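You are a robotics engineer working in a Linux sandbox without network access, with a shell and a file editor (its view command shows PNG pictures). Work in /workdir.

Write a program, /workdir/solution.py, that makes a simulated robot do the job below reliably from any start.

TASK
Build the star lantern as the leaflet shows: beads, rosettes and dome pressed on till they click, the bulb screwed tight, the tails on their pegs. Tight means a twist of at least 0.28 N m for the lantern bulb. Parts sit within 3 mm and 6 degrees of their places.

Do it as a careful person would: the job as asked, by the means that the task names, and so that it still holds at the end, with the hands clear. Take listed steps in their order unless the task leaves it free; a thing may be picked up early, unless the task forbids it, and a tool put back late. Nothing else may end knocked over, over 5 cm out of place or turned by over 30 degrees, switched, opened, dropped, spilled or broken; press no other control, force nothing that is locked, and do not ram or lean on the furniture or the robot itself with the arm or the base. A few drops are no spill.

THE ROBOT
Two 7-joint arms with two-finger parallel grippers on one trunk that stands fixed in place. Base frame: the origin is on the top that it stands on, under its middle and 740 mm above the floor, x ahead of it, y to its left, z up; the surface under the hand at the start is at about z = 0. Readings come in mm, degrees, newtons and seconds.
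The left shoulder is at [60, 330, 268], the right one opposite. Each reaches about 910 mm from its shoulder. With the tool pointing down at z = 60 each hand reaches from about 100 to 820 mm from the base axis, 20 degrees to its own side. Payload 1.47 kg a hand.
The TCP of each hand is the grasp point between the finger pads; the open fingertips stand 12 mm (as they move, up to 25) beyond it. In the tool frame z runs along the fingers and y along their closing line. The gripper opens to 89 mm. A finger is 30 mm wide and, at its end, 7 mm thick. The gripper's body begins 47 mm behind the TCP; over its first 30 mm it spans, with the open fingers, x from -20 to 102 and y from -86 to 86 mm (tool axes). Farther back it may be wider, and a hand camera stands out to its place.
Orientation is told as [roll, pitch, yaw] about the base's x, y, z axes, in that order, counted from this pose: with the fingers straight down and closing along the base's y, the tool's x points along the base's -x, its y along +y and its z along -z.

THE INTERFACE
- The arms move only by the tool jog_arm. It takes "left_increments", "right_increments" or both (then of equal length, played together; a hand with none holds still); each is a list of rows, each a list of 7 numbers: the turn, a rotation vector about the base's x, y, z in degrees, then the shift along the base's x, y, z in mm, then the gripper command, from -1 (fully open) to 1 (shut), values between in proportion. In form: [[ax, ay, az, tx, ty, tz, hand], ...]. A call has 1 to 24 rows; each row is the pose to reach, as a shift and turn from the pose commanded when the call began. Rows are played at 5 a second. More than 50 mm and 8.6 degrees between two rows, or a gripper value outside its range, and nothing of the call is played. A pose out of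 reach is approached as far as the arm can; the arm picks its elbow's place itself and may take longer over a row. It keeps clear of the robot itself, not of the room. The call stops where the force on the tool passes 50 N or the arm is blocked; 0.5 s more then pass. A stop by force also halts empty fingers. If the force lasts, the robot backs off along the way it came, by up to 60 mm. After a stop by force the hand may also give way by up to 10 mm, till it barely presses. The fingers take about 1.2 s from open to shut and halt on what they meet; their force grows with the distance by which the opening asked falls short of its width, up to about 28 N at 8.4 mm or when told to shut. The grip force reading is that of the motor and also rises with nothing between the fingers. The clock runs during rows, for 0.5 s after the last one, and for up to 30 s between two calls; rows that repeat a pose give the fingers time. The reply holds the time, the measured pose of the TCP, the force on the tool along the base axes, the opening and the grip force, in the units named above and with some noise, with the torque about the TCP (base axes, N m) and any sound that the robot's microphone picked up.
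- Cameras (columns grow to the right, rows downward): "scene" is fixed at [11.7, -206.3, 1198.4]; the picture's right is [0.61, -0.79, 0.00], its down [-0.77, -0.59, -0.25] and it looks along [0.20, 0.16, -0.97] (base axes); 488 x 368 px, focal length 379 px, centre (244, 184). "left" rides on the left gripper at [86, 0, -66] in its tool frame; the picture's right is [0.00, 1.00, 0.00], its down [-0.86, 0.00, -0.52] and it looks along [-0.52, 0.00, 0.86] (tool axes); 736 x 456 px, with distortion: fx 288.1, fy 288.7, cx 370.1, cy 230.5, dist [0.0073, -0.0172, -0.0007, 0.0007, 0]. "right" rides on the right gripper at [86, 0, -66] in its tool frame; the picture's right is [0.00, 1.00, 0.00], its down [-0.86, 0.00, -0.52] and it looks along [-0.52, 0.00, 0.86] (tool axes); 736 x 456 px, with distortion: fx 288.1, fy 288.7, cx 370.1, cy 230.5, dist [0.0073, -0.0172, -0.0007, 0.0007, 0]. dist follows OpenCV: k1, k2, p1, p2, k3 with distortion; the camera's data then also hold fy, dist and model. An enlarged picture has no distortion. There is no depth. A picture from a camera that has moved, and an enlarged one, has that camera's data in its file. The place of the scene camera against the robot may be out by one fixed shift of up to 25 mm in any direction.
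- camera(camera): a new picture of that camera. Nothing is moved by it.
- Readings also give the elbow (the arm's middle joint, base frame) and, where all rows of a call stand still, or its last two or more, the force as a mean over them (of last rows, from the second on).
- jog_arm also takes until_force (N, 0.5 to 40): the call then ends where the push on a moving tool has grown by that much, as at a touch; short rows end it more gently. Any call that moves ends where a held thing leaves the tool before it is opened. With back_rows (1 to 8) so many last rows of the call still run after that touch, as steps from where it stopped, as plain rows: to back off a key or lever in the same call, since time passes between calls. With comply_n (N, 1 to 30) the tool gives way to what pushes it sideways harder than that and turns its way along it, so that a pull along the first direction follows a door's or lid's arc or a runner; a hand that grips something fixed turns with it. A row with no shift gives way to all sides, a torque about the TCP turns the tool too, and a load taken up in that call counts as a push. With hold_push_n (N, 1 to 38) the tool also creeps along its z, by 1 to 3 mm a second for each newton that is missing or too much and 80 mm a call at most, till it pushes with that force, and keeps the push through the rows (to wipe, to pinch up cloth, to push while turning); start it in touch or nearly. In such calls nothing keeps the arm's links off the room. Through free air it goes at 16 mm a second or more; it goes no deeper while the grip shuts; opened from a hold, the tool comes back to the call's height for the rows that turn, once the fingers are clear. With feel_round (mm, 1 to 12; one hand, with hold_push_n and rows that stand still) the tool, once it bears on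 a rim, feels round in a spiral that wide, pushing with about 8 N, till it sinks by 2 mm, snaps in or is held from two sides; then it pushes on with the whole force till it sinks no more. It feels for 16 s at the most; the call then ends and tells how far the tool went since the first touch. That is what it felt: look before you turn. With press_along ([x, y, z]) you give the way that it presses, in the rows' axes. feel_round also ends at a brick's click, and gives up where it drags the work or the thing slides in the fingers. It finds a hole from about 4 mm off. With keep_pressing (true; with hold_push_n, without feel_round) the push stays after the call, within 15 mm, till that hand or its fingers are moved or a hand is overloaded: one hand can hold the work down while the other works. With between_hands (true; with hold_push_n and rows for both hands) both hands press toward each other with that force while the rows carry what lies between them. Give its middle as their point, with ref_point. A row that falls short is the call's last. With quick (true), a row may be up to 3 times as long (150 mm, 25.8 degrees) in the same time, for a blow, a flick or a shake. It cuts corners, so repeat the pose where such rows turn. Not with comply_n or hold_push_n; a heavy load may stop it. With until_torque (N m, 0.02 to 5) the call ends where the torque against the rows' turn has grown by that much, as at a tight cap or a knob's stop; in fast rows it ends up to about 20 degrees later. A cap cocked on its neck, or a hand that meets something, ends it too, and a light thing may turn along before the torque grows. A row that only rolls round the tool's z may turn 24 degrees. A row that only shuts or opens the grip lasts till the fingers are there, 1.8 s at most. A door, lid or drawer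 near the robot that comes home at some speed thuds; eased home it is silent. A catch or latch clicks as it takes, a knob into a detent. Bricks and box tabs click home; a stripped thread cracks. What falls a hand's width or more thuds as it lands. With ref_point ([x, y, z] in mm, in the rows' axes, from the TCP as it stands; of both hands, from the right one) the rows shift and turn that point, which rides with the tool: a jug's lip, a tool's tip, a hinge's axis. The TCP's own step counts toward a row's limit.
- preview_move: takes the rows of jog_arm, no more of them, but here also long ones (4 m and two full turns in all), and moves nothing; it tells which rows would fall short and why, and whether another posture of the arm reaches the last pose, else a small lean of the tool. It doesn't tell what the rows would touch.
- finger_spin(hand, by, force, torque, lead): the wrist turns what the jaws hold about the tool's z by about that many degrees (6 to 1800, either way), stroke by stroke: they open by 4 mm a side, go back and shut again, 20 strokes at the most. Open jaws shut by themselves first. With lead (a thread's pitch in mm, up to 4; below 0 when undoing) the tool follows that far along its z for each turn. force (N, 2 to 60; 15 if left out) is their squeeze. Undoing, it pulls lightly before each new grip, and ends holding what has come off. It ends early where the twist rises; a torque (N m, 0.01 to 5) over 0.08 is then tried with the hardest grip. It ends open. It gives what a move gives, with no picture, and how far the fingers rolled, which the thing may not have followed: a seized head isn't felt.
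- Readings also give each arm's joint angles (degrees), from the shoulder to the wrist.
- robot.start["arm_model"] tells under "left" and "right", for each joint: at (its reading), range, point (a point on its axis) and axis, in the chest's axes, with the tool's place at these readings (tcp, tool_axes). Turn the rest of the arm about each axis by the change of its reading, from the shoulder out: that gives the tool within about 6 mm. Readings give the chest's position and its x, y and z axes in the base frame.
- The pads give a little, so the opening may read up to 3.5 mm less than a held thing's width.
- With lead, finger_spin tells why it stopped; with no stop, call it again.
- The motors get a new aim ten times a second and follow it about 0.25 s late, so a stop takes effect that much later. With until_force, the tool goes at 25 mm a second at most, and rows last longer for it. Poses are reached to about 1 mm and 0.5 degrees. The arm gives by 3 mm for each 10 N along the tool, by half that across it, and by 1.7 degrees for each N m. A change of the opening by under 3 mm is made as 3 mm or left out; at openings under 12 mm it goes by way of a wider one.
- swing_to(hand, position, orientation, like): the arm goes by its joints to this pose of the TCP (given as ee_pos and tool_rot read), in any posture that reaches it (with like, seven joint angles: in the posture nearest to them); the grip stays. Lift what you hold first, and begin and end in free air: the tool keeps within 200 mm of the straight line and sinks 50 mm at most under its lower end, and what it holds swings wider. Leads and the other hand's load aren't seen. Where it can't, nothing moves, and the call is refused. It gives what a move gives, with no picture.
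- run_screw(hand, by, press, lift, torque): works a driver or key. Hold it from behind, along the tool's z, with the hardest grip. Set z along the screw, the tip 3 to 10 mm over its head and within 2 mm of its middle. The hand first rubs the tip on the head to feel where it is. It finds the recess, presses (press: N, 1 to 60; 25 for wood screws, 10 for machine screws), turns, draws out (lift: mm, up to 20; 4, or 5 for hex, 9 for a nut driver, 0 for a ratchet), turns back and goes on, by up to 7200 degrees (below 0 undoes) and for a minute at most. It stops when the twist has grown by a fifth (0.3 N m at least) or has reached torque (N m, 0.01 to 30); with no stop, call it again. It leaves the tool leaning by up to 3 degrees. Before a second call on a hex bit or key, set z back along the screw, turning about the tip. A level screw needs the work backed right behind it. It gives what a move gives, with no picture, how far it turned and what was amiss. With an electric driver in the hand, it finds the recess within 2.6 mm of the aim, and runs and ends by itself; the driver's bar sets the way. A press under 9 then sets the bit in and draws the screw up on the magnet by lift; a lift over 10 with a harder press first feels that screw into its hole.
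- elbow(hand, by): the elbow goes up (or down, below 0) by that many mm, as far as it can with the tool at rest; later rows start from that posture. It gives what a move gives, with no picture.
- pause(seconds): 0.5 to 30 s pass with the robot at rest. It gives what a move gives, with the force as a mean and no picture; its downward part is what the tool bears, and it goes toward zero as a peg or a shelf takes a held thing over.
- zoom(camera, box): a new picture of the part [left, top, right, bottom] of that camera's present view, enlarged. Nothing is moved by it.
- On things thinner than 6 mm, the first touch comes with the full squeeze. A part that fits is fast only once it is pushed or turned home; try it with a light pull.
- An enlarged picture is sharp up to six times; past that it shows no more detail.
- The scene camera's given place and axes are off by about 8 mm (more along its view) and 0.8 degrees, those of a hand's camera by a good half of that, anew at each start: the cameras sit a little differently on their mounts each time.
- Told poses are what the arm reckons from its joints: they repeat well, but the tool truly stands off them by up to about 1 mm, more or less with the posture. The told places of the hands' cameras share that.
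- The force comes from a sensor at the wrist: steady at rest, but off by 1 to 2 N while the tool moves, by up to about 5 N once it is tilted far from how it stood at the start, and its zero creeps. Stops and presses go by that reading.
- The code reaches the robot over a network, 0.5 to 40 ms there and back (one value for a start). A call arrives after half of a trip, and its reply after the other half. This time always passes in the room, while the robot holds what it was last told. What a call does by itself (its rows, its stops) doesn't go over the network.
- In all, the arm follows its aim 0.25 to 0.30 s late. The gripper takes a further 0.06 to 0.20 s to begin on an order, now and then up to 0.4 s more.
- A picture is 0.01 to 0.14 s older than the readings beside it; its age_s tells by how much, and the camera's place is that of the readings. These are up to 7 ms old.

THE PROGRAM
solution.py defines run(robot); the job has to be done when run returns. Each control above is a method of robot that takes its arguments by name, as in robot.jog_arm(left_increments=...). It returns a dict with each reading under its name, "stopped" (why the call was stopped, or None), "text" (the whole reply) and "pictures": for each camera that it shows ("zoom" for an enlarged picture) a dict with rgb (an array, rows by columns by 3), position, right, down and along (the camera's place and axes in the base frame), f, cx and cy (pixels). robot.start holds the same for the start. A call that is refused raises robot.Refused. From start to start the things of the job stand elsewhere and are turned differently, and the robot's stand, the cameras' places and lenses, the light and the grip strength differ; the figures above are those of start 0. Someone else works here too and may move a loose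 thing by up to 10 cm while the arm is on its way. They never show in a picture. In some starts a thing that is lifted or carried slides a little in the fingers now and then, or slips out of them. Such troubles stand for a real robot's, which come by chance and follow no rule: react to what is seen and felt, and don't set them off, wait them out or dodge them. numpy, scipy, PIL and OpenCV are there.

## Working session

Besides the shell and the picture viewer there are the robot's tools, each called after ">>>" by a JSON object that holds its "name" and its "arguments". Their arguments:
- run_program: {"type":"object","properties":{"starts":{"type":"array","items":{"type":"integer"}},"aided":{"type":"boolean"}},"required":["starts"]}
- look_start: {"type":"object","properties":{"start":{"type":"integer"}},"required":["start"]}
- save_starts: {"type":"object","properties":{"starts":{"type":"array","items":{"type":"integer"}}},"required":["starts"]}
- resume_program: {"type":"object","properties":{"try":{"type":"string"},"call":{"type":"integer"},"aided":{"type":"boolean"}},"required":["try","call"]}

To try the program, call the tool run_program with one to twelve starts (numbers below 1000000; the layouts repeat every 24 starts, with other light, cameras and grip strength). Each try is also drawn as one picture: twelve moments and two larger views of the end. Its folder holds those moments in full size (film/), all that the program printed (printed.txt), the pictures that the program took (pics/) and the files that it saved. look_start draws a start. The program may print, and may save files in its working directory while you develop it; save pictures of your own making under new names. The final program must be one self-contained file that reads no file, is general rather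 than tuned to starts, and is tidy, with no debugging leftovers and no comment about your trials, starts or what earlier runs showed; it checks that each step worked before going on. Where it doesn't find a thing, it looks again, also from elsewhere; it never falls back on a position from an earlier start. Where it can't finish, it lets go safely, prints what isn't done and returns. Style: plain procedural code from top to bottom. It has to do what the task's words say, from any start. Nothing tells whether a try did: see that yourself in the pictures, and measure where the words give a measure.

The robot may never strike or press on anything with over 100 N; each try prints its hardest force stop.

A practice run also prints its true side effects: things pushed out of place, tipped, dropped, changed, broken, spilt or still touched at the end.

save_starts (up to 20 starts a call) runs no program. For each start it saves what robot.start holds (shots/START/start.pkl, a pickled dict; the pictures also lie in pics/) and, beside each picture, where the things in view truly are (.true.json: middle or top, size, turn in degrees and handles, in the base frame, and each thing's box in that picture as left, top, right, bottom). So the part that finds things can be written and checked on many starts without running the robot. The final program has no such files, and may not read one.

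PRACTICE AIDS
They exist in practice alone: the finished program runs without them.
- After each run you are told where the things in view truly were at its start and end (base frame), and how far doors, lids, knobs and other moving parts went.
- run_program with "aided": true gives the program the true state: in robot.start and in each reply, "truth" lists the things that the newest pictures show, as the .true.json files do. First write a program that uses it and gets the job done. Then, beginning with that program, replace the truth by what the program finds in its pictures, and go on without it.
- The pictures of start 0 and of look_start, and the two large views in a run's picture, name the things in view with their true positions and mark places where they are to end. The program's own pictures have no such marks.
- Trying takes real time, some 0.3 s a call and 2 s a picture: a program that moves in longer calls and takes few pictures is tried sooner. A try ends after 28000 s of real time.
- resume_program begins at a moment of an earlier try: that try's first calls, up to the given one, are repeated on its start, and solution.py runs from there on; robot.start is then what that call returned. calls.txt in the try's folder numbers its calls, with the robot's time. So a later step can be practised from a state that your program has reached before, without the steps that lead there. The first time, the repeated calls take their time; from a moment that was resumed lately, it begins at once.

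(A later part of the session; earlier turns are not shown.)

```bash
cd /workdir && cat src/10_head.py src/20_kit.py src/30_pics.py
```

```text
"""Builds the star lantern: points, beads, collar, rosettes, bulb, dome and tails, in the leaflet's order.

Lengths are in mm and angles in degrees; a pose is a 4 x 4 matrix in the base frame. All that the
program has found out so far is kept in one dict, `job`.
"""
import itertools

import cv2
import numpy as np
from numpy.linalg import inv, norm
from scipy.ndimage import binary_fill_holes, gaussian_filter1d
from scipy.optimize import least_squares
from scipy.spatial.transform import Rotation


# ---------------------------------------------------------------- poses

def pose(x=0.0, y=0.0, z=0.0, yaw=0.0, pitch=0.0, roll=0.0):
    T = np.eye(4)
    T[:3, :3] = Rotation.from_euler("xyz", [roll, pitch, yaw], degrees=True).as_matrix()
    T[:3, 3] = x, y, z
    return T


def from_vector(v):
    """The pose of a shift v[:3] and a rotation vector v[3:6]."""
    T = np.eye(4)
    T[:3, :3] = cv2.Rodrigues(np.radians(np.array(v[3:6], float)))[0]
    T[:3, 3] = v[:3]
    return T


def to_vector(T):
    return np.r_[T[:3, 3], Rotation.from_matrix(T[:3, :3]).as_rotvec(degrees=True)]


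def apply(T, points):
    return np.asarray(points, float) @ T[:3, :3].T + T[:3, 3]


def raised(T, by):
    T = T.copy()
    T[2, 3] += by
    return T


def at_height(T, z):
    return raised(T, z - T[2, 3])


def apart(A, B):
    return norm((A - B)[:2, 3])


def heading(v):
    return np.degrees(np.arctan2(v[1], v[0]))


def tilt(T):
    return np.degrees(np.arccos(np.clip(T[2, 2], -1, 1)))


def level(T):
    return pose(*T[:3, 3], heading(T[:, 0]))


def wrap(angle):
    return (angle + 180) % 360 - 180


def circle(angles):
    a = np.radians(angles)
    return np.stack([np.cos(a), np.sin(a), 0 * a], -1)


# ---------------------------------------------------------------- the kit

def lathe(*profile):
    """Corners of a round body, from (radius, height) pairs."""
    return np.vstack([r * circle(np.arange(0, 360, 7.5)) + [0, 0, z] for r, z in profile])


def slab(low, high, *half):
    """Corners of a flat body, from (x, half width) pairs."""
    return np.array([[x, s * y, z] for x, y in half for s in (1, -1) for z in (low, high)], float)


# Each thing is a union of convex bodies, with its origin on its underside where it is gripped.
BODIES = {
    "point": [slab(0, 8, (-41.6, 20), (-27.7, 30.4), (52.5, 3.55)), slab(8, 19, (-17.5, 6), (16.5, 6))],
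    "bead": [lathe((9.1, 0), (9.25, 1), (9.25, 12), (6.95, 15.45), (0, 17))],
    "collar": [lathe((49, 0), (49, 3.1)), lathe((25, 3.1), (25, 18))],
    "rosette": [lathe((17, 0), (16.6, 12), (13.2, 14.9), (0, 18))],
    "bulb": [lathe((11, 15), (13.5, 18), (13.5, 35), (11, 42), (5, 46)), lathe((4, 0), (6.75, 3), (6.75, 15))],
    "dome": [lathe((23.6, 10), (25.5, 22), (24.5, 36), (16.5, 47), (8, 51.2)), lathe((23.55, 0), (23.6, 10))],
    "tail": [slab(0, 9.3, (-16, 10), (16, 10)), slab(0, 13.5, (16, 8), (30, 8)), slab(0, 5.5, (30, 8.7), (90, 17.85))],
}
BULB_TOP = lathe((13.5, 28), (13.5, 35), (11, 42), (5, 46))      # lower down the glass takes the table's colour
TAIL_UNDERSIDE = np.array([[x, y, 0] for x in range(-16, 93, 4)
                           for y in np.linspace(-1, 1, 7) * np.interp(x, [30, 90], [10, 18])])
HOLES = {"point": [(-32, 8, 3.77), (30, 8, 3.77)], "tail": [(-7, 9.3, 3.78), (7, 9.3, 3.78)],
         "collar": [(0, 18, 19.75)]}        # x, z, radius
COUNTS = {"point": 5, "bead": 5, "collar": 1, "rosette": 5, "bulb": 1, "dome": 1, "tail": 2}
ROUND = ("bead", "collar", "rosette", "bulb", "dome", "hub")
CLICKING = ("bead", "rosette", "dome")
# The least and most hue and the least saturation of each colour.
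COLOURS = {"point": (-14, 15, 0.2), "bead": (38, 64, 0.55), "collar": (200, 250, 0.17), "rosette": (68, 168, 0.2),
           "dome": (17, 37, 0.76), "tail": (-70, -16, 0.17), "gold": (5, 64, 0.66), "wood": (12, 40, 0.1)}
# Where each kind is gripped: how far along its x, how high the fingertips stay, and its width there.
GRIPS = {"point": (0, 10.5, 12), "bead": (0, 2.5, 19), "collar": (0, 5.5, 50), "rosette": (0, 2.5, 34),
         "bulb": (0, 19, 27), "dome": (0, 14, 51), "tail": (4, 2, 20), "hub": (0, 34.5, 34)}
# The places on the frame, and the height at which a part on its way down first meets its peg.
SEATS = {"point": [pose(yaw=90 + 72 * k) @ pose(73, 0, 6) for k in range(5)],
         "bead": [pose(yaw=90 + 72 * k) @ pose(103, 0, 14) for k in range(5)],
         "collar": [pose(z=14)],
         "rosette": [pose(yaw=126 + 72 * k) @ pose(97, 0, 6) for k in range(5)],
         "bulb": [pose(z=25.5)],
         "dome": [pose(z=33)],
         "tail": [pose(x, -129.3, 6, -90) for x in (-80, 80)]}
ENTRIES = {"point": 22, "bead": 22, "collar": 41, "rosette": 15, "bulb": 41, "dome": 73, "tail": 20}
# How far over its seat a part may stop and yet be on its peg, ready to be let go, pressed or screwed home.
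RESTS = {"point": 6, "bead": 3.5, "collar": 6, "rosette": 3.5, "bulb": 10.5, "dome": 4, "tail": 6}


def corners_of(kind):
    return np.vstack(BODIES[kind])


def radius_of(kind):
    return norm(corners_of(kind)[:, :2], axis=1).max()


def height_of(kind):
    return corners_of(kind)[:, 2].max()


def frame_edges():
    """Points on the edges of the frame's flat top and their outward normals; its tabs point along -y."""
    points, normals = [], []

    def arc(centre, radius, angles, side):
        points.append(centre + np.reshape(radius, (-1, 1)) * circle(angles))
        normals.append(side * circle(angles))

    def line(a, b, normal, count):
        points.append(np.linspace(a, b, count))
        normals.append(np.tile(normal, (count, 1)))

    def rim(radius, angles, side):
        arc(0, radius * np.cos(np.radians(4.5)) / np.cos(np.radians(angles % 9 - 4.5)), angles, side)

    angles = np.arange(0, 360, 1.5)
    rim(136.87, angles[abs(abs(angles - 270) - 36) > 9], 1)
    for k in range(10):
        a = 90 + 36 * k
        out = circle(a)
        rim(127.13, a + np.arange(6, 31, 1.5), -1)
        arc(0, 49.55, a + np.arange(13, 24, 2.5), 1)
        for s in (1, -1):
            side = circle(a + 90 * s)
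            for r0, r1, half, count in [(54, 84, 4.68, 10), (110, 123, 4.68, 6)] if k % 2 else [(54, 123, 7.68, 20)]:
                line(r0 * out + half * side, r1 * out + half * side, side, count)
            if k % 2:
                arc(97 * out, 10.83, a + s * np.arange(45, 136, 18), 1)
    for s in (1, -1):
        line([s * 90.7, -108, 0], [s * 90.7, -139, 0], [s, 0, 0], 10)
        line([s * 69.2, -123, 0], [s * 69.2, -139, 0], [-s, 0, 0], 6)
        line([s * 72, -142.7, 0], [s * 88, -142.7, 0], [0, -1, 0], 6)
    return np.vstack(points) + [0, 0, 6], np.vstack(normals)


FRAME_POINTS, FRAME_NORMALS = frame_edges()
FRAME_BODIES = [lathe((137, 6)), lathe((19, 41))]
FRAME_BODIES += [apply(pose(x, -130, 0, 90), slab(0, z, (-h, w), (h, w)))
                 for x in (-80, 80) for z, h, w in ((6, 13, 11), (20, 10, 3))]
FRAME_BODIES += [lathe((3.5, z)) + r * circle(a + 72 * k) for k in range(5) for r, a, z in ((103, 90, 23), (97, 126, 15))]


# ---------------------------------------------------------------- pictures

DOWN = np.diag([-1.0, 1.0, -1.0, 1.0])      # the tool with its fingers straight down
MOUNT = pose(86.5, 0, -66, pitch=-31.15) @ pose(yaw=90)      # a hand's camera in its tool frame, as built


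def finger_length(width):
    """How far the fingertips stand beyond the TCP at this opening."""
    return np.interp(width, [0, 11, 22, 35.5, 53.6, 71.6, 89], [24.2, 25, 25, 24.1, 22, 18.3, 12.1])


def prepared(pic, hand, width, white=1):
    """A picture with its told pose, its colour cast and the place of the fingers in it."""
    pic = dict(pic, hand=hand, width=width, white=white, shape=pic["rgb"].shape[:2], told=np.eye(4), masks={})
    pic["told"][:3, :3] = Rotation.from_matrix(np.array([pic["right"], pic["down"], pic["along"]]).T).as_matrix()
    pic["told"][:3, 3] = pic["position"]
    tip, half = finger_length(width), width / 2
    sections = [(0, 0), (7, 0), (7, 20), (0, 20)], [(0, 19), (14, 19), (14, 50), (0, 50)], [(0, 38), (22, 38), (60, 80), (0, 80)]
    fingers = [[[x, s * (half + y), tip - z] for x in (-14.5, 14.5) for y, z in section]
               for s in (1, -1) for section in sections]
    pic["fingers"] = [apply(inv(MOUNT), finger) for finger in fingers]
    return pic


def colours(pic):
    return pic["rgb"] / np.float32(255 * pic["white"])


def light(pic):
    return cv2.pow(colours(pic), 2.2)


def camera_pose(job, pic):
    return pic["told"] @ job["fix"][pic["hand"]]


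def pixels(pic, points):
    """Where points, given in the camera's frame, show in the picture."""
    depth = np.maximum(points[..., 2], 1)
    x, y = points[..., 0] / depth, points[..., 1] / depth
    if "dist" in pic:
        k1, k2, p1, p2, k3 = pic["dist"]
        r = np.minimum(x * x + y * y, 3)
        gain, near = 1 + k1 * r + k2 * r ** 2 + k3 * r ** 3, r < 3
        x, y = (x * gain + near * (2 * p1 * x * y + p2 * (r + 2 * x * x)),
                y * gain + near * (2 * p2 * x * y + p1 * (r + 2 * y * y)))
    return np.stack([pic["cx"] - 0.5 + pic["f"] * x, pic["cy"] - 0.5 + pic.get("fy", pic["f"]) * y], -1)


def point_at(job, pic, uv, height):
    """The point at this height that shows at pixel uv."""
    ray = np.array([0.0, 0.0, 1.0])
    for _ in range(6):
        ray[:2] += (uv - pixels(pic, 100 * ray)) / pic["f"]
    eye = camera_pose(job, pic)
    ray = eye[:3, :3] @ ray
    return eye[:3, 3] + ray * (height - eye[2, 3]) / min(ray[2], -0.01)


def sample(image, uv, outside=0.0):
    """The image's values at the pixels uv (rows by columns by 2, or a plain list)."""
    grid = np.clip(uv, -50, 5000).astype(np.float32)
    if grid.ndim == 2:
        return sample(image, grid[None], outside)[0]
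    return cv2.remap(np.asarray(image, np.float32), grid, None, cv2.INTER_LINEAR, borderValue=outside)


def disc(radius):
    return cv2.getStructuringElement(cv2.MORPH_ELLIPSE, (2 * radius + 1, 2 * radius + 1))


def grown(mask, by):
    return cv2.dilate(np.uint8(mask), disc(by)) > 0


def bridged(mask, by):
    return ~grown(~grown(mask, by), by)


def shadow(pic, bodies, M):
    """The pixels covered by convex bodies at the pose M in the camera's frame."""
    mask = np.zeros(pic["shape"], np.uint8)
    for body in bodies:
        corners = apply(M, body)
        corners = corners[corners[:, 2] > 10]
        if len(corners) > 2:
            hull = cv2.convexHull(np.round(np.clip(pixels(pic, corners), -4000, 4000) * 4).astype(np.int32))
            cv2.fillConvexPoly(mask, hull, 1, shift=2)
    return mask > 0


def finger_mask(job, pic):
    return grown(shadow(pic, pic["fingers"], inv(job["fix"][pic["hand"]])), 3 + int(pic["f"] / 400))


def colour_mask(pic, kind):
    """The pixels that have this kind's colour."""
    if kind not in pic["masks"]:
        pic["masks"][kind] = new_colour_mask(pic, kind)
    return pic["masks"][kind]


def new_colour_mask(pic, kind):
    hue, sat, val = cv2.split(cv2.cvtColor(cv2.GaussianBlur(colours(pic), (0, 0), 0.8), cv2.COLOR_RGB2HSV))
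    if kind == "bulb":
        around = cv2.medianBlur(np.uint8(255 * sat), min(int(pic["f"] / 2.5), 254) | 1) / 255
        return colour_mask(pic, "frame") | ((sat < 0.6 * around.clip(0, 0.45)) & (val > 0.12))
    if kind == "frame":
        blue = cv2.GaussianBlur(light(pic)[..., 2], (0, 0), 0.8)
        size = int(pic["f"] / 5) | 1
        ground = cv2.morphologyEx(blue, cv2.MORPH_OPEN, np.ones((size, size), np.uint8))
        return (sat < 0.26) & (val > 0.22) & ((blue > 1.9 * ground) | (sat < 0.1))
    if kind == "paper":
        return bridged((sat < 0.22) & (val > 0.2), 8)
    if kind == "clutter":
        around = cv2.medianBlur(np.uint8(255 * val.clip(0, 1)), 41) / 255
        odd = ~colour_mask(pic, "wood") | colour_mask(pic, "paper") | colour_mask(pic, "dome") | (val < 0.72 * around)
        return grown(bridged(odd, 8), 1)
    low, high, saturation = COLOURS[kind]
    mask = ((hue - low) % 360 < high - low) & (sat > saturation) & (sat * val > 0.03)
    if kind in ("point", "tail"):
        count, labels = cv2.connectedComponents(np.uint8(bridged(mask | colour_mask(pic, "gold"), 2)))
        share = np.bincount(labels[mask], minlength=count) / np.bincount(labels.ravel(), minlength=count).clip(1)
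        return (share > 0.4)[labels] & (labels > 0)
    return mask
```

```bash
cd /workdir && cat src/40_fit.py src/45_find.py
```

```text
# ---------------------------------------------------------------- fitting shapes to pictures

def outline(pic, kind, M):
    """Points of a thing that lie on its outline or round its holes, and the edge's normals there in the picture."""
    hulls = []
    for body in BODIES[kind]:
        uv = pixels(pic, apply(M, body))
        order = cv2.convexHull(uv.astype(np.float32), returnPoints=False)[:, 0]
        order = np.r_[order, order[0]]
        sides = np.diff(uv[order], axis=0)
        lengths = norm(sides, axis=1) + 1e-9
        hulls.append((body[order], uv[order[:-1]], sides[:, ::-1] * [1, -1] / lengths[:, None], lengths))
    step = sum(hull[3].sum() for hull in hulls) / 180
    points, normals = [], []
    for corners, _, outward, lengths in hulls:
        ends = np.r_[0, np.cumsum(lengths)]
        along = np.arange(step / 2, ends[-1], step)
        own = np.stack([np.interp(along, ends, corners[:, k]) for k in range(3)], -1)
        uv, free = pixels(pic, apply(M, own)), np.ones(len(own), bool)
        for other, starts, others_outward, _ in hulls:
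            if other is not corners:
                free &= ((uv[:, None] - starts) * others_outward).sum(2).max(1) > 2
        points.append(own[free])
        normals.append(outward[np.searchsorted(ends, along) - 1][free])
    ring = circle(np.arange(0, 360, 15))
    for x, z, radius in HOLES.get(kind, []) if inv(M)[2, 3] > 40 else []:
        points.append(radius * ring + [x, 0, z])
        normals.append(flat_normals(pic, M, points[-1], ring))
    return np.vstack(points), np.vstack(normals)


def flat_normals(pic, M, points, normals):
    """The normals in the picture of edges that lie level in a thing."""
    uv = pixels(pic, apply(M, points))
    across = (pixels(pic, apply(M, points + 0.1 * np.cross(normals, [0, 0, 1]))) - uv)[:, ::-1] * [1, -1]
    return across / (norm(across, axis=1)[:, None] + 1e-9)


def find_edges(image, seen, uv, normals, reach):
    """Along each normal, the offset to the best edge within reach: a drop in a grey image, any change in colours.

    Returns the offsets, where an edge was found, and where one could have been seen.
    """
    steps = np.arange(-reach - 3, reach + 3.01, 1 / 3)
    grid = uv[:, None] + normals[:, None] * steps[:, None]
    along = normals[:, None, ::-1] * [1, -1]
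    profile = sum(sample(image, grid + k * along) for k in (-1.2, 0, 1.2)) / 3
    slope = 3 * gaussian_filter1d(profile, 2.2, axis=1, order=1)
    slope, level = (norm(slope, axis=2), norm(profile, axis=2)) if image.ndim == 3 else (-slope, profile)
    before, here, after = slope[:, 8:-10], slope[:, 9:-9], slope[:, 10:-8]
    usable = sample(seen, grid[:, 9:-9]) > 0.99
    peaks = usable & (here > before) & (here >= after) & (here > 0.04 * level[:, 9:-9] + 0.001)
    best = (peaks * here * (1 - 0.6 * abs(steps[9:-9]) / reach)).argmax(1)
    a, b, c, found = (values[np.arange(len(uv)), best] for values in (before, here, after, peaks))
    return steps[9:-9][best] + (a - c) / np.where(found, a - 2 * b + c, 1) / 6, found, sample(seen, uv) > 0.99


def pull(pic, start, v, leeway, points, normals, offsets, tolerance):
    """Changes v so that the points, at the pose start @ from_vector(v), move by their offsets along their normals.

    `leeway` tells how far each entry of v is expected to be from zero.
    """
    def across(w):
        return (pixels(pic, apply(start @ from_vector(w), points)) * normals).sum(1)

    goal = across(v) + offsets
    noise = 0.06 * np.sqrt(len(points)) * pic["f"] / norm(start[:3, 3])
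    slopes = np.stack([(across(v + 0.01 * e) - across(v)) / 0.01 for e in np.eye(6)], 1)
    stiffness = np.diag(1 / np.square(leeway))
    for width in (3 * tolerance, 2 * tolerance, tolerance, tolerance):
        miss = goal - across(v)
        weighted = slopes.T / (1 + (miss / width) ** 2) ** 2 / noise ** 2
        v = v + np.linalg.solve(weighted @ slopes + stiffness, weighted @ miss - stiffness @ v)
    return v


def seated_things(job, frame):
    return [{"kind": kind, "pose": frame @ SEATS[kind][seat]} for kind, seat in job["seated"]]


def in_sight(job, pic, things=()):
    """The pixels hidden neither by the fingers nor by these things, and not at the picture's border."""
    seen = ~finger_mask(job, pic)
    to_camera = inv(camera_pose(job, pic))
    for thing in things:
        seen &= ~grown(shadow(pic, BODIES[thing["kind"]], to_camera @ thing["pose"]), 4)
    seen[:5] = seen[-5:] = seen[:, :5] = seen[:, -5:] = False
    return seen.astype(np.float32)


def search_outline(pic, seen, kind, start, rest, v, reach):
    """Of the changes within `reach` of v, the one that lays a thing's outline on the most edges.

    The thing's pose in the camera's frame is start @ from_vector(v) @ rest.
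    """
    points, normals = (rows[::2] for rows in outline(pic, kind, start @ from_vector(v) @ rest))
    blur = max(1.0, max(reach[:3]) / 14 * pic["f"] / norm(start[:3, 3]))
    image = cv2.GaussianBlur(np.log(light(pic) + 0.004), (0, 0), blur)
    slopes = [blur * slope * seen[..., None] for slope in np.gradient(image, axis=(1, 0))]
    steps = [np.linspace(-r, r, count) if r else [0] for r, count in zip(reach, [21] * 3 + [9] * 3)]
    shifts, tried = np.array(list(itertools.product(*steps[:3]))), []
    for turn in itertools.product(*steps[3:]):
        turned = apply(from_vector(v + [0, 0, 0, *turn]) @ rest, points)
        uv = pixels(pic, apply(start, turned + shifts[:, None]))
        across = norm(sum(sample(slope, uv) * n[:, None] for slope, n in zip(slopes, normals.T)), axis=2)
        scores = np.tanh(across / 0.2).mean(1) - 0.02 * norm(shifts, axis=1) / max(reach[:3]) - 0.002 * norm(turn)
        tried.append((scores.max(), v + [*shifts[scores.argmax()], *turn]))
    return max(tried, key=lambda entry: entry[0])[1]


def fit_part(job, pic, kind, guess, reach, leeway, axes=None):
    """The pose of a thing near the guess, and the share of its outline that matches.

    `reach` tells how far to search and `leeway` how far to trust the guess, as shifts along and turns about the
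    axes of the pose `axes`, or of the base.
    """
    eye, seen, image = camera_pose(job, pic), in_sight(job, pic), light(pic)
    middle = np.eye(4) if axes is None else axes.copy()
    middle[:3, 3] = apply(guess, [0, 0, height_of(kind) / 2])
    start, rest = inv(eye) @ middle, inv(middle) @ guess
    scale, v = pic["f"] / norm(start[:3, 3]), np.zeros(6)
    for share in (1, 0.3) if any(reach) else ():
        v = search_outline(pic, seen, kind, start, rest, v, share * np.array(reach))
    for span in (max(3.0, 0.8 * scale), max(3.0, 0.5 * scale), 2.5, 2.5):
        M = start @ from_vector(v) @ rest
        points, normals = outline(pic, kind, M)
        offsets, found, visible = find_edges(image, seen, pixels(pic, apply(M, points)), normals, span)
        if found.sum() < 15:
            return guess, 0.0
        v = pull(pic, start, v, leeway, apply(rest, points[found]), normals[found], offsets[found], span / 2)
    match = (found & visible & (abs(offsets) < max(1.0, 0.25 * scale))).sum() / max(visible.sum(), 40)
    return middle @ from_vector(v) @ rest, match


def fit_resting(job, pic, kind, guess, reach):
    """Fits a thing that can only have shifted, by up to `reach`, and turned a little on what it rests on."""
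    turn = 0 if kind in ROUND and abs(guess[2, 2]) > 0.99 else 8
    return fit_part(job, pic, kind, guess, [reach, reach, 0, 0, 0, min(turn, reach)], [9, 9, 0.01, 0.01, 0.01, turn + 0.01])


def fit_frame(job, pic, guess, leeway, reach=4.0):
    """The frame's pose as this picture shows it, and the share of its visible edges that match."""
    seen, image = in_sight(job, pic, seated_things(job, guess) + job["load"]), light(pic) @ np.float32([0.1, 0.3, 0.6])
    start, v = inv(camera_pose(job, pic)) @ guess, np.zeros(6)
    scale = pic["f"] / norm(start[:3, 3])
    for share in (1, 1, 0.5, 0.25, 0, 0):
        M, span = start @ from_vector(v), max(2.0, scale * reach * share)
        normals = flat_normals(pic, M, FRAME_POINTS, FRAME_NORMALS)
        offsets, found, visible = find_edges(image, seen, pixels(pic, apply(M, FRAME_POINTS)), normals, span)
        if found.sum() < 50:
            return guess, 0.0
        v = pull(pic, start, v, leeway, FRAME_POINTS[found], normals[found], offsets[found], span / 2.5)
    return guess @ from_vector(v), (found & visible & (abs(offsets) < 0.7)).sum() / max(visible.sum(), 120)


# ---------------------------------------------------------------- finding things

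def find_frame(job, pic):
    """The frame's pose wherever it is in the picture, and how well it matches."""
    x, y = np.meshgrid(np.arange(-100, 900, 3), np.arange(-900, 900, 3), indexing="ij")
    uv = pixels(pic, apply(inv(camera_pose(job, pic)), np.stack([x, y, 0 * x + 6], -1)))
    white = sample(colour_mask(pic, "frame"), uv)
    radius = np.hypot(*np.mgrid[-150:151:3, -150:151:3])
    ring = (abs(radius - 132) < 5) * 2.0 - (abs(radius - 132) < 10)
    best = cv2.filter2D(white, -1, ring, borderType=cv2.BORDER_CONSTANT).argmax()
    guesses = [pose(x.flat[best], y.flat[best], 0, yaw) for yaw in range(0, 36, 2)]
    spokes = np.vstack([r * circle(np.arange(18, 360, 36)) for r in range(55, 125, 5)])
    guess = max(guesses, key=lambda T: sample(white, (apply(T, spokes)[:, 1::-1] + [900, 100]) / 3).sum())
    return max((fit_frame(job, pic, guess @ pose(yaw=turn), [8, 8, 5, 0.7, 0.7, 4], 6)
                for turn in range(0, 360, 36)), key=lambda fit: fit[1])


def middle_of(mask):
    return np.argwhere(mask).mean(0)[::-1]


def match_blob(job, pic, kind, blob, seen):
    """The upright pose at which a thing covers a patch of pixels best, and the overlap."""
    bodies = [BULB_TOP] if kind == "bulb" else BODIES[kind]
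    to_camera, corners = inv(camera_pose(job, pic)), np.vstack(bodies)
    middle = (corners.max(0) + corners.min(0)) / 2
    aim = point_at(job, pic, middle_of(blob), middle[2])
    tried = []
    for yaw in [0] if kind in ROUND else range(0, 360, 10):
        T = pose(*aim, yaw) @ pose(*-middle)
        for _ in range(3):
            cover = shadow(pic, bodies, to_camera @ T) & seen
            tried.append((T, (cover & blob).sum() / (cover | blob).sum()))
            if tried[-1][1] < 0.3:
                break
            T = pose(*aim - point_at(job, pic, middle_of(cover), middle[2])) @ T
    return max(tried, key=lambda entry: entry[1])


def find_things(job, pic, kind, known):
    """The upright loose things of this kind that the picture shows besides the known ones."""
    seen, eye = in_sight(job, pic, seated_things(job, job["frame"]) + known) > 0, camera_pose(job, pic)
    ground = colour_mask(pic, "wood")
    count, labels, boxes, middles = cv2.connectedComponentsWithStats(np.uint8(colour_mask(pic, kind) & seen))
    found = []
    for k in np.flatnonzero(boxes[1:, 4] > 40) + 1:
        place = point_at(job, pic, middles[k], 10)
        if norm(place - eye[:3, 3]) > 800:
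            continue
        if not 0.3 < boxes[k, 4] / max(1, shadow(pic, BODIES[kind], inv(eye) @ pose(*place[:2])).sum()) < 2.5:
            continue
        left, top = (boxes[k, :2] - boxes[k, 2:4].max()).clip(0)
        right, bottom = boxes[k, :2] + 2 * boxes[k, 2:4].max()
        window = np.s_[top:bottom, left:right]
        part = dict(pic, shape=seen[window].shape, cx=pic["cx"] - left, cy=pic["cy"] - top)
        blob = binary_fill_holes(labels[window] == k)
        around = grown(blob, 8) & ~grown(blob, 3) & seen[window]
        if ground[window][around].sum() < 0.5 * around.sum():
            continue
        T, overlap = match_blob(job, part, kind, blob, seen[window])
        if overlap > 0.5:
            T, match = fit_resting(job, pic, kind, T, 0 if kind in ROUND else 6)
            shown = sample(seen, pixels(pic, apply(inv(eye) @ T, outline(pic, kind, inv(eye) @ T)[0]))).mean()
            steep = eye[2, 3] / norm(place - eye[:3, 3])
            found.append({"kind": kind, "pose": T, "score": overlap * match * shown * steep ** 0.5})
    return found


def bare(job, pic, thing):
    """Whether the picture shows bare table where this thing should be."""
    middle = apply(inv(camera_pose(job, pic)) @ thing["pose"], [BODIES[thing["kind"]][0].mean(0)])
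    table = ~colour_mask(pic, "clutter") & ~finger_mask(job, pic)
    return norm(middle) < 700 and sample(table, pixels(pic, middle))[0] > 0.5


def note_things(job, pics, known=()):
    """Brings the list of loose parts up to date: keeps the surest ones, as many as are needed besides the known ones."""
    loose = []
    for kind in COUNTS:
        wanted, groups = len(open_seats(job, kind)) - sum(thing["kind"] == kind for thing in known), []
        fresh = [thing for pic in pics if wanted for thing in find_things(job, pic, kind, list(known))]
        for thing in sorted(fresh, key=lambda thing: -thing["score"]) + loose_things(job, kind):
            group = next((g for g in groups if apart(g["pose"], thing["pose"]) < min(radius_of(kind) + 8, 35)), None)
            doubts = sum(bare(job, pic, thing) for pic in pics)
            if group:
                group["score"] += thing["score"]
            elif doubts and not any(thing is new for new in fresh):      # kept only till something surer turns up
                groups.append(dict(thing, score=0.3))
            else:
                groups.append(dict(thing, score=thing["score"] - 0.4 * doubts))
        loose += sorted((group for group in groups if group["score"] > 0.25), key=lambda group: -group["score"])[:wanted]
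    job["loose"] = loose


def loose_things(job, kind):
    return [thing for thing in job["loose"] if thing["kind"] == kind]


def forget(job, thing):
    """Takes a part off the list of loose ones; a search for it will begin where it was."""
    job["loose"] = [known for known in job["loose"] if known is not thing]
    job["last seen"] = thing["pose"][:3, 3]


def open_seats(job, kind):
    return [seat for seat in range(COUNTS[kind]) if (kind, seat) not in job["seated"]]


def colour_share(job, pic, kind, T):
    """How much of a part at T has the right colour in the picture."""
    bodies = [BULB_TOP] if kind == "bulb" else BODIES[kind]
    cover = shadow(pic, bodies, inv(camera_pose(job, pic)) @ T) & (in_sight(job, pic) > 0)
    return colour_mask(pic, kind)[cover].sum() / max(cover.sum(), 30)
```

```bash
cd /workdir && cat src/50_room.py src/60_move.py
```

```text
# ---------------------------------------------------------------- the room to move in

CELL = 2.5
CORNER = np.array([-150.0, -1100.0])
GRID = np.stack(np.meshgrid(np.arange(440), np.arange(880), indexing="ij"), -1) * CELL + CORNER
SHOULDERS = {"left": np.array([60.0, 330.0, 268.0]), "right": np.array([60.0, -330.0, 268.0])}
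SIDES = {"left": 1, "right": -1}
WRIST = 246.6       # from the TCP
FEET = np.array([[*at[:2], 55] for at in SHOULDERS.values()])
MARGINS = (0, 2.5, 7.5, 20)
ROBOT_HEIGHT = 400
ROBOT_BODIES = [lathe((r, 0), (r, ROBOT_HEIGHT)) + [x, y, 0] for r, x, y in ((35, 0, 0), (64, 60, 330), (64, 60, -330))]


def find_leaflet(job, pics):
    """The middle of the leaflet's foot: where its outline has the most paper inside and the least outside."""
    def border(by):
        t = np.linspace(-1, 1, 12)[:, None]
        square = np.vstack([[0, 0, s] + t * [0, 1, 0] for s in (1, -1)] + [[0, s, 0] + t * [0, 0, 1] for s in (1, -1)])
        return apply(pose(pitch=30), square * [0, 212 + by, 151 + by] + [0, 0, 151])

    best = pose(500)
    for step, counts in ((25, (12, 32, 1)), (8, (4, 4, 4)), (3, (3, 3, 2))):
        guesses = [best @ from_vector([step * i, step * j, 0, 0, 0, step * k / 3])
                   for i, j, k in itertools.product(*(range(-n, n + 1) for n in counts))]
        points = np.array([apply(T, np.vstack([border(-1.5 * step), border(1.5 * step)])) for T in guesses])
        scores = 0
        for pic in pics:
            paper = (2 * colour_mask(pic, "paper") - 1) * in_sight(job, pic)
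            inside, outside = np.hsplit(sample(paper, pixels(pic, apply(inv(camera_pose(job, pic)), points))), 2)
            scores += ((inside > 0.5) & (outside < -0.5)).sum(1) - (inside < -0.5).sum(1)
        best = guesses[scores.argmax()]
    return best


def map_clutter(job, pics):
    """The heights of the leaflet and of all else that most pictures show as neither bare table nor a known thing."""
    cells, levels = GRID[::2, ::2], (4, 12, 20, 30, 42)
    heights, standing = np.zeros(cells.shape[:2], np.float32), np.ones(cells.shape[:2], bool)
    votes = dict.fromkeys(levels, 0)
    for pic in pics:
        to_camera = inv(camera_pose(job, pic))
        unknown = colour_mask(pic, "clutter") & ~grown(shadow(pic, known_bodies(job), to_camera), 6)
        vote = (unknown - 0.7) * in_sight(job, pic)
        for z in levels:
            votes[z] += sample(vote, pixels(pic, apply(to_camera, np.dstack([cells, heights + z]))))
    for z in levels:
        standing = (votes[z] >= 0) & grown(standing, 2)
        heights[standing] = z + 6
    heights = cv2.resize(heights, GRID.shape[1::-1], interpolation=cv2.INTER_NEAREST)
    behind, aside, _ = np.moveaxis(apply(inv(find_leaflet(job, pics)), np.dstack([GRID, heights])), 2, 0)
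    return np.maximum(heights, np.float32((behind + 5) * 1.73 * (behind < 160) * (abs(aside) < 215)))


def bodies_of(things):
    return [apply(thing["pose"], body) for thing in things for body in BODIES[thing["kind"]]]


def known_bodies(job, without=None):
    """The robot's feet, the lantern and the loose parts; one of these parts, or "lantern", may be left out."""
    bodies = ROBOT_BODIES + bodies_of(thing for thing in job["loose"] if thing is not without)
    if job["frame"] is not None and without != "lantern":
        bodies += [apply(job["frame"], body) for body in FRAME_BODIES] + bodies_of(seated_things(job, job["frame"]))
    return bodies


def footprint(corners):
    """The cells of the map under a convex body."""
    cells = np.zeros(GRID.shape[:2], np.uint8)
    hull = cv2.convexHull(np.int32(np.round((corners[:, 1::-1] - CORNER[::-1]) / CELL * 4)))
    return cv2.fillConvexPoly(cells, hull, 1, shift=2) > 0


def height_maps(job, without=None):
    """How high things stand over each cell of the table, once for each of the MARGINS kept round them."""
    heights = job["clutter"].copy()
    for body in bodies_of(thing for thing in job["loose"] if thing is without):
        heights[grown(footprint(body), 4)] = 0
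    for body in known_bodies(job, without):
        np.maximum(heights, body[:, 2].max(), out=heights, where=footprint(body))
    return [cv2.dilate(heights, disc(int(margin / CELL))) for margin in MARGINS]


def clearance(heights, points):
    """The least height of these points over the map; below 0 where one of them is inside something."""
    i, j = np.round((points[..., :2].reshape(-1, 2) - CORNER) / CELL).astype(int).T
    return (points[..., 2].ravel() - heights[i.clip(0, len(heights) - 1), j.clip(0, heights.shape[1] - 1)]).min()


def hand_points(width):
    """Points on the underside of a hand at this opening, in the hand's frame."""
    tip = finger_length(width)
    fingers = [[x, s * (width / 2 + y), z - tip] for x in np.linspace(-15, 15, 7) for s in (1, -1)
               for y, z in ((0, 0), (3.5, 0), (7, 0), (14, 19), (22, 38), (35, 55))]
    blocks = (-20, 20, max(70, width / 2 + 42), 47), (-102, -20, 30, 47), (-42, 42, 70, 65)
    body = [[x, y, z] for a, b, half, z in blocks for x in np.linspace(a, b, 4) for y in np.linspace(-half, half, 7)]
    return np.vstack([fingers, body, lathe((50, 130), (55, 230))[::4], [120, 0, WRIST]])


def crowding(maps, points):
    """What it costs to put these points where they are: 100 and more if they hit something."""
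    depths = np.clip([-clearance(heights, points) for heights in maps], 0, [400, 30, 30, 30])
    return sum(weight * (1 + depth / 20) for weight, depth in zip((100, 20, 6, 1.5), depths) if depth > 0)


def foot_gap(points):
    """How far these points of a hand stay out of the rounded zones at the arms' feet, which the robot won't enter."""
    return norm(np.minimum(points[:, None] - FEET, [np.inf, np.inf, 0]), axis=2).min() - 85


def jaw_width(kind, T):
    """How wide the fingers open round a part at T; only wide open do they get close to an arm's foot."""
    return 89 if foot_gap(apply(T, [[0, 0, 0]]) + [0, 0, 55]) < 9 else GRIPS[kind][2] + 13


def doorstep(H, points):
    """Where the hand comes down to reach H: there, or as far along the fingers' gap as an arm's foot makes it."""
    steps = (pose(*step * np.cross(H[:3, 1], [0, 0, 1])) @ H for step in sorted(range(-48, 49, 4), key=abs))
    return next((S for S in steps if foot_gap(apply(raised(S, 55), points)) > 4), H)


def other(hand):
    return "left" if hand == "right" else "right"


def arm_state(hand, H):
    """The wrist's bearing, distance and height from the shoulder, and the hand's twist against that bearing."""
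    wrist = apply(H, [0, 0, WRIST]) - SHOULDERS[hand]
    return np.array([heading(wrist), norm(wrist[:2]), wrist[2], (heading(H[:, 1]) - 90 - heading(wrist)) % 360])


def arm_joints(hand, H):
    """The joints' angles for this pose, elbow up; of the hand's lean only what is in the arm's plane counts."""
    bearing, out, up, twist = arm_state(hand, H)
    span, upper, fore = np.hypot(out - 76, up), 297.7, 351.2
    at_shoulder = np.degrees(np.arccos((upper ** 2 + span ** 2 - fore ** 2) / (2 * upper * span)))
    at_elbow = np.degrees(np.arccos((upper ** 2 + fore ** 2 - span ** 2) / (2 * upper * fore)))
    shoulder, elbow = 79.8 - heading([out - 76, up]) - at_shoulder, 202.9 - at_elbow
    wrist = 180 - shoulder - elbow + heading([H[2, 2], H[:3, 2] @ circle(bearing)])
    return np.array([-SIDES[hand] * bearing, shoulder, 0, elbow, 0, wrist, SIDES[hand] * (twist - 180)])


def reach_margin(hand, H):
    """How far this pose of the hand is inside the arm's range; below 0 if it is outside."""
    bearing, out, up, twist = arm_state(hand, H)
    beside = norm((apply(H, [[0, 0, WRIST], [-95, 0, 66]]) - SHOULDERS[other(hand)])[:, :2], axis=1)
    return min(out - 208, 630 - np.hypot(out - 76, up), 168 - abs(twist - 180), *beside - [215, 155],
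               3 * (SIDES[hand] * bearing + (87 if out > 240 else 100)), 135 - SIDES[hand] * bearing)


def way_between(hand, A, B, tuck):
    """Poses from A to B at height 0, round the shoulder and within the wrist's range, drawn in by `tuck` halfway."""
    ends = np.array([arm_state(hand, H) for H in (A, B)])
    wrists = ends[:, 1:2] * circle(ends[:, 0])
    leans = np.array([to_vector(pose(yaw=-end[0] - end[3]) @ H)[3:] for end, H in zip(ends, (A, B))])
    count = int(max(norm(wrists[1] - wrists[0]) / 30, abs(ends[1] - ends[0])[[0, 3]].max() / 7)) + 2
    way = []
    for share in np.linspace(0, 1, count):
        weights = np.array([1 - share, share])
        bearing, _, _, twist = weights @ ends
        out = max(norm(weights @ wrists) - tuck * np.sqrt(4 * weights.prod()), min(215, *ends[:, 1]))
        H = pose(*SHOULDERS[hand] + out * circle(bearing), bearing + twist) @ from_vector([0, 0, 0, *weights @ leans])
        way.append(at_height(H @ pose(z=-WRIST), 0))
    return way


def best_way(maps, hand, A, B, points):
    """The way from A to B on which these points of the hand and its load need the least height, and that height."""
    low, options = [np.where(heights < ROBOT_HEIGHT, heights, 52) for heights in maps], []
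    for tuck in (0, 50, 110, 200):
        way = way_between(hand, A, B, tuck)
        swept = np.array([apply(H, points) for H in way])
        beside = [-clearance(low[-1], swept[k]) for k in (0, -1)]
        height = 12 - clearance(low[-1 if max(beside) < 150 else 0], swept)
        grazes = sum(clearance(maps[0], step * [1, 1, 0]) == -ROBOT_HEIGHT for step in swept)
        options.append((max(height, min(A[2, 3], B[2, 3])) + tuck / 4 + 40 * grazes, way, height))
    return min(options, key=lambda option: option[0])[1:]


# ---------------------------------------------------------------- moving and looking

def command(job, control, **arguments):
    """Calls one of the robot's controls and keeps its readings. Returns why it stopped, if it did."""
    job["read"] = getattr(job["robot"], control)(**arguments)
    job["clicks"] += any(line.startswith("heard") and "snap" in line for line in job["read"]["text"].splitlines())
    return job["read"]["stopped"]


def hand_pose(job, hand):
    """The hand's frame has its origin at the TCP, z up from the fingers and the camera toward -x."""
    roll, pitch, yaw = job["read"][hand + "_tool_rot"]
    return pose(*job["read"][hand + "_ee_pos"], yaw, pitch, roll)


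def opening(job, hand):
    return job["read"][hand + "_width"]


def is_at(job, hand, H):
    miss = to_vector(inv(H) @ hand_pose(job, hand))
    return norm(miss[:3]) < 6 and norm(miss[3:]) < 3


def move(job, hand, goals, width=None, step=40.0, **options):
    """Takes the hand through these poses, with the fingers asked to this width. Returns why it stopped, if it did."""
    if width is not None:
        job["grip"][hand] = float(np.clip(1 - 2 * width / 89, -1, 1))
    way = [hand_pose(job, hand)]
    for goal in goals:
        last = way[-1]
        change = to_vector(inv(last) @ goal)
        count = int(max(norm(change[:3]) / step, norm(change[3:]) / min(step, 8))) + 1
        way += [last @ from_vector(change * k / count) for k in range(1, count + 1)]
    way.append(way[-1])
    for first in range(1, len(way), 24):
        here = way[first - 1]
        if not is_at(job, hand, here):
            return "out of reach"
        rows = [[*to_vector(H @ inv(here))[3:].tolist(), *(H - here)[:3, 3].tolist(), job["grip"][hand]]
                for H in way[first:first + 24]]
        if command(job, "jog_arm", **{hand + "_increments": rows}, **options):
            break
    return job["read"]["stopped"]


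def set_fingers(job, hand, width):
    move(job, hand, [hand_pose(job, hand)] * 2, width)


def rise(job, hand, by, width=None):
    return move(job, hand, [raised(hand_pose(job, hand), by)], width, step=25)


def polar(hand, bearing, out, z, twist=180):
    """The upright hand at this place round its shoulder; at a twist of 180 the camera is outermost."""
    return pose(*(SHOULDERS[hand] + out * circle(bearing))[:2], z, bearing + twist)


def swing(job, hand, H):
    """Swings the arm to this upright pose of the hand, elbow up. Returns whether it went."""
    try:
        return not command(job, "swing_to", hand=hand, position=H[:3, 3].tolist(), like=arm_joints(hand, H).tolist(),
                           orientation=[0, 0, float(heading(H[:, 0]))])
    except job["robot"].Refused:
        return False


def travel(job, hand, goal, width=None):
    """Takes the hand and its load up over what is in the way, across and down. Returns whether it got there."""
    here = hand_pose(job, hand)
    points = [apply(load["held"], corners_of(load["kind"])) for load in job["load"]] or [hand_points(30)]
    way, height = best_way(height_maps(job), hand, here, goal, np.vstack(points + [hand_points(opening(job, hand))]))
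    heights = np.linspace(here[2, 3], goal[2, 3], len(way)).clip(min(height, 360))
    stopped = move(job, hand, [*map(at_height, way, heights), goal], width, step=20 if job["load"] else 40)
    return not stopped and is_at(job, hand, goal)


def aloft(hand, H):
    """An upright pose in free air near H, from which the arm can swing."""
    bearing, out, _, twist = arm_state(hand, H)
    return polar(hand, bearing, np.clip(out, 225, 450), np.clip(H[2, 3], 190, 330), np.clip(twist, 12, 348))


def go(job, hand, goal, width=89):
    """Takes the empty hand to the goal; a long way is swung, which also sets the elbow upright again."""
    here = hand_pose(job, hand)
    turn = arm_state(hand, goal)[0] - arm_state(hand, here)[0]
    if abs(turn) / 2 + abs(job["read"][hand + "_joint angles"][2]) > 20:
        if is_at(job, hand, aloft(hand, here)) or travel(job, hand, aloft(hand, here), width):
            swing(job, hand, aloft(hand, goal))
    if (is_at(job, hand, goal) and abs(opening(job, hand) - width) < 4) or travel(job, hand, goal, width):
        return True
    job["barred"].append((hand, goal))
    return False


def park(job, hand):
    rest = polar(hand, 70 * SIDES[hand], 330, 330)
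    return is_at(job, hand, rest) or go(job, hand, rest)


def photo(job, hand):
    pic = job["robot"].camera(camera=hand)["pictures"][hand]
    return prepared(pic, hand, opening(job, hand), job["white"][hand])


def close_up(job, pic, points):
    """An enlarged picture of these points, from where the wide picture was just taken."""
    hand = pic["hand"]
    uv = pixels(pic, apply(inv(camera_pose(job, pic)), points))
    size = np.array(pic["shape"][::-1])
    box = size * np.clip(((1.25 * np.ptp(uv, axis=0) + 50) / size).max(), 0.2, 0.9)
    corner = np.clip((uv.min(0) + uv.max(0) - box) / 2, 0, size - box)
    reply = job["robot"].zoom(camera=hand, box=[int(v) for v in (*corner, *corner + box)])
    return prepared(reply["pictures"]["zoom"], hand, opening(job, hand), job["white"][hand])


def viewpoints(job, hand, target, distance, least_slant):
    """Up to three poses from which this hand's camera sees the target from different sides."""
    maps, points, views, chosen = height_maps(job), hand_points(89), [], []
    for yaw, (pitch, slant) in itertools.product(range(0, 360, 15), ((0, least_slant), (-10, 35), (-25, 50), (15, 10))):
        eye = apply(pose(*target, yaw, -slant), [0, 0, distance])
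        H = pose(*eye, yaw, pitch) @ pose(*-(DOWN @ MOUNT)[:3, 3])
        if reach_margin(hand, H) > 5 and not crowding(maps, apply(raised(H, -15), points)):
            views.append((abs(arm_state(hand, H)[3] - 180) / 100 + abs(pitch), H))
    for _, H in sorted(views, key=lambda view: view[0]):
        if len(chosen) < 3 and all(norm(to_vector(inv(H) @ earlier)[3:]) > 80 for earlier in chosen):
            chosen.append(H)
    return sorted(chosen, key=lambda H: arm_state(hand, H)[3])


def pictures_of(job, target, distance, slant=30, hands=SIDES):
    """Pictures of a place from several sides, taken one by one by the hand that sees it best."""
    views = {hand: viewpoints(job, hand, target, distance, slant) for hand in hands}
    hand = min(hands, key=lambda hand: (-len(views[hand]), abs(norm(target - SHOULDERS[hand]) - 450)))
    for H in views[hand]:
        if park(job, other(hand)) and go(job, hand, H):
            yield photo(job, hand)
```

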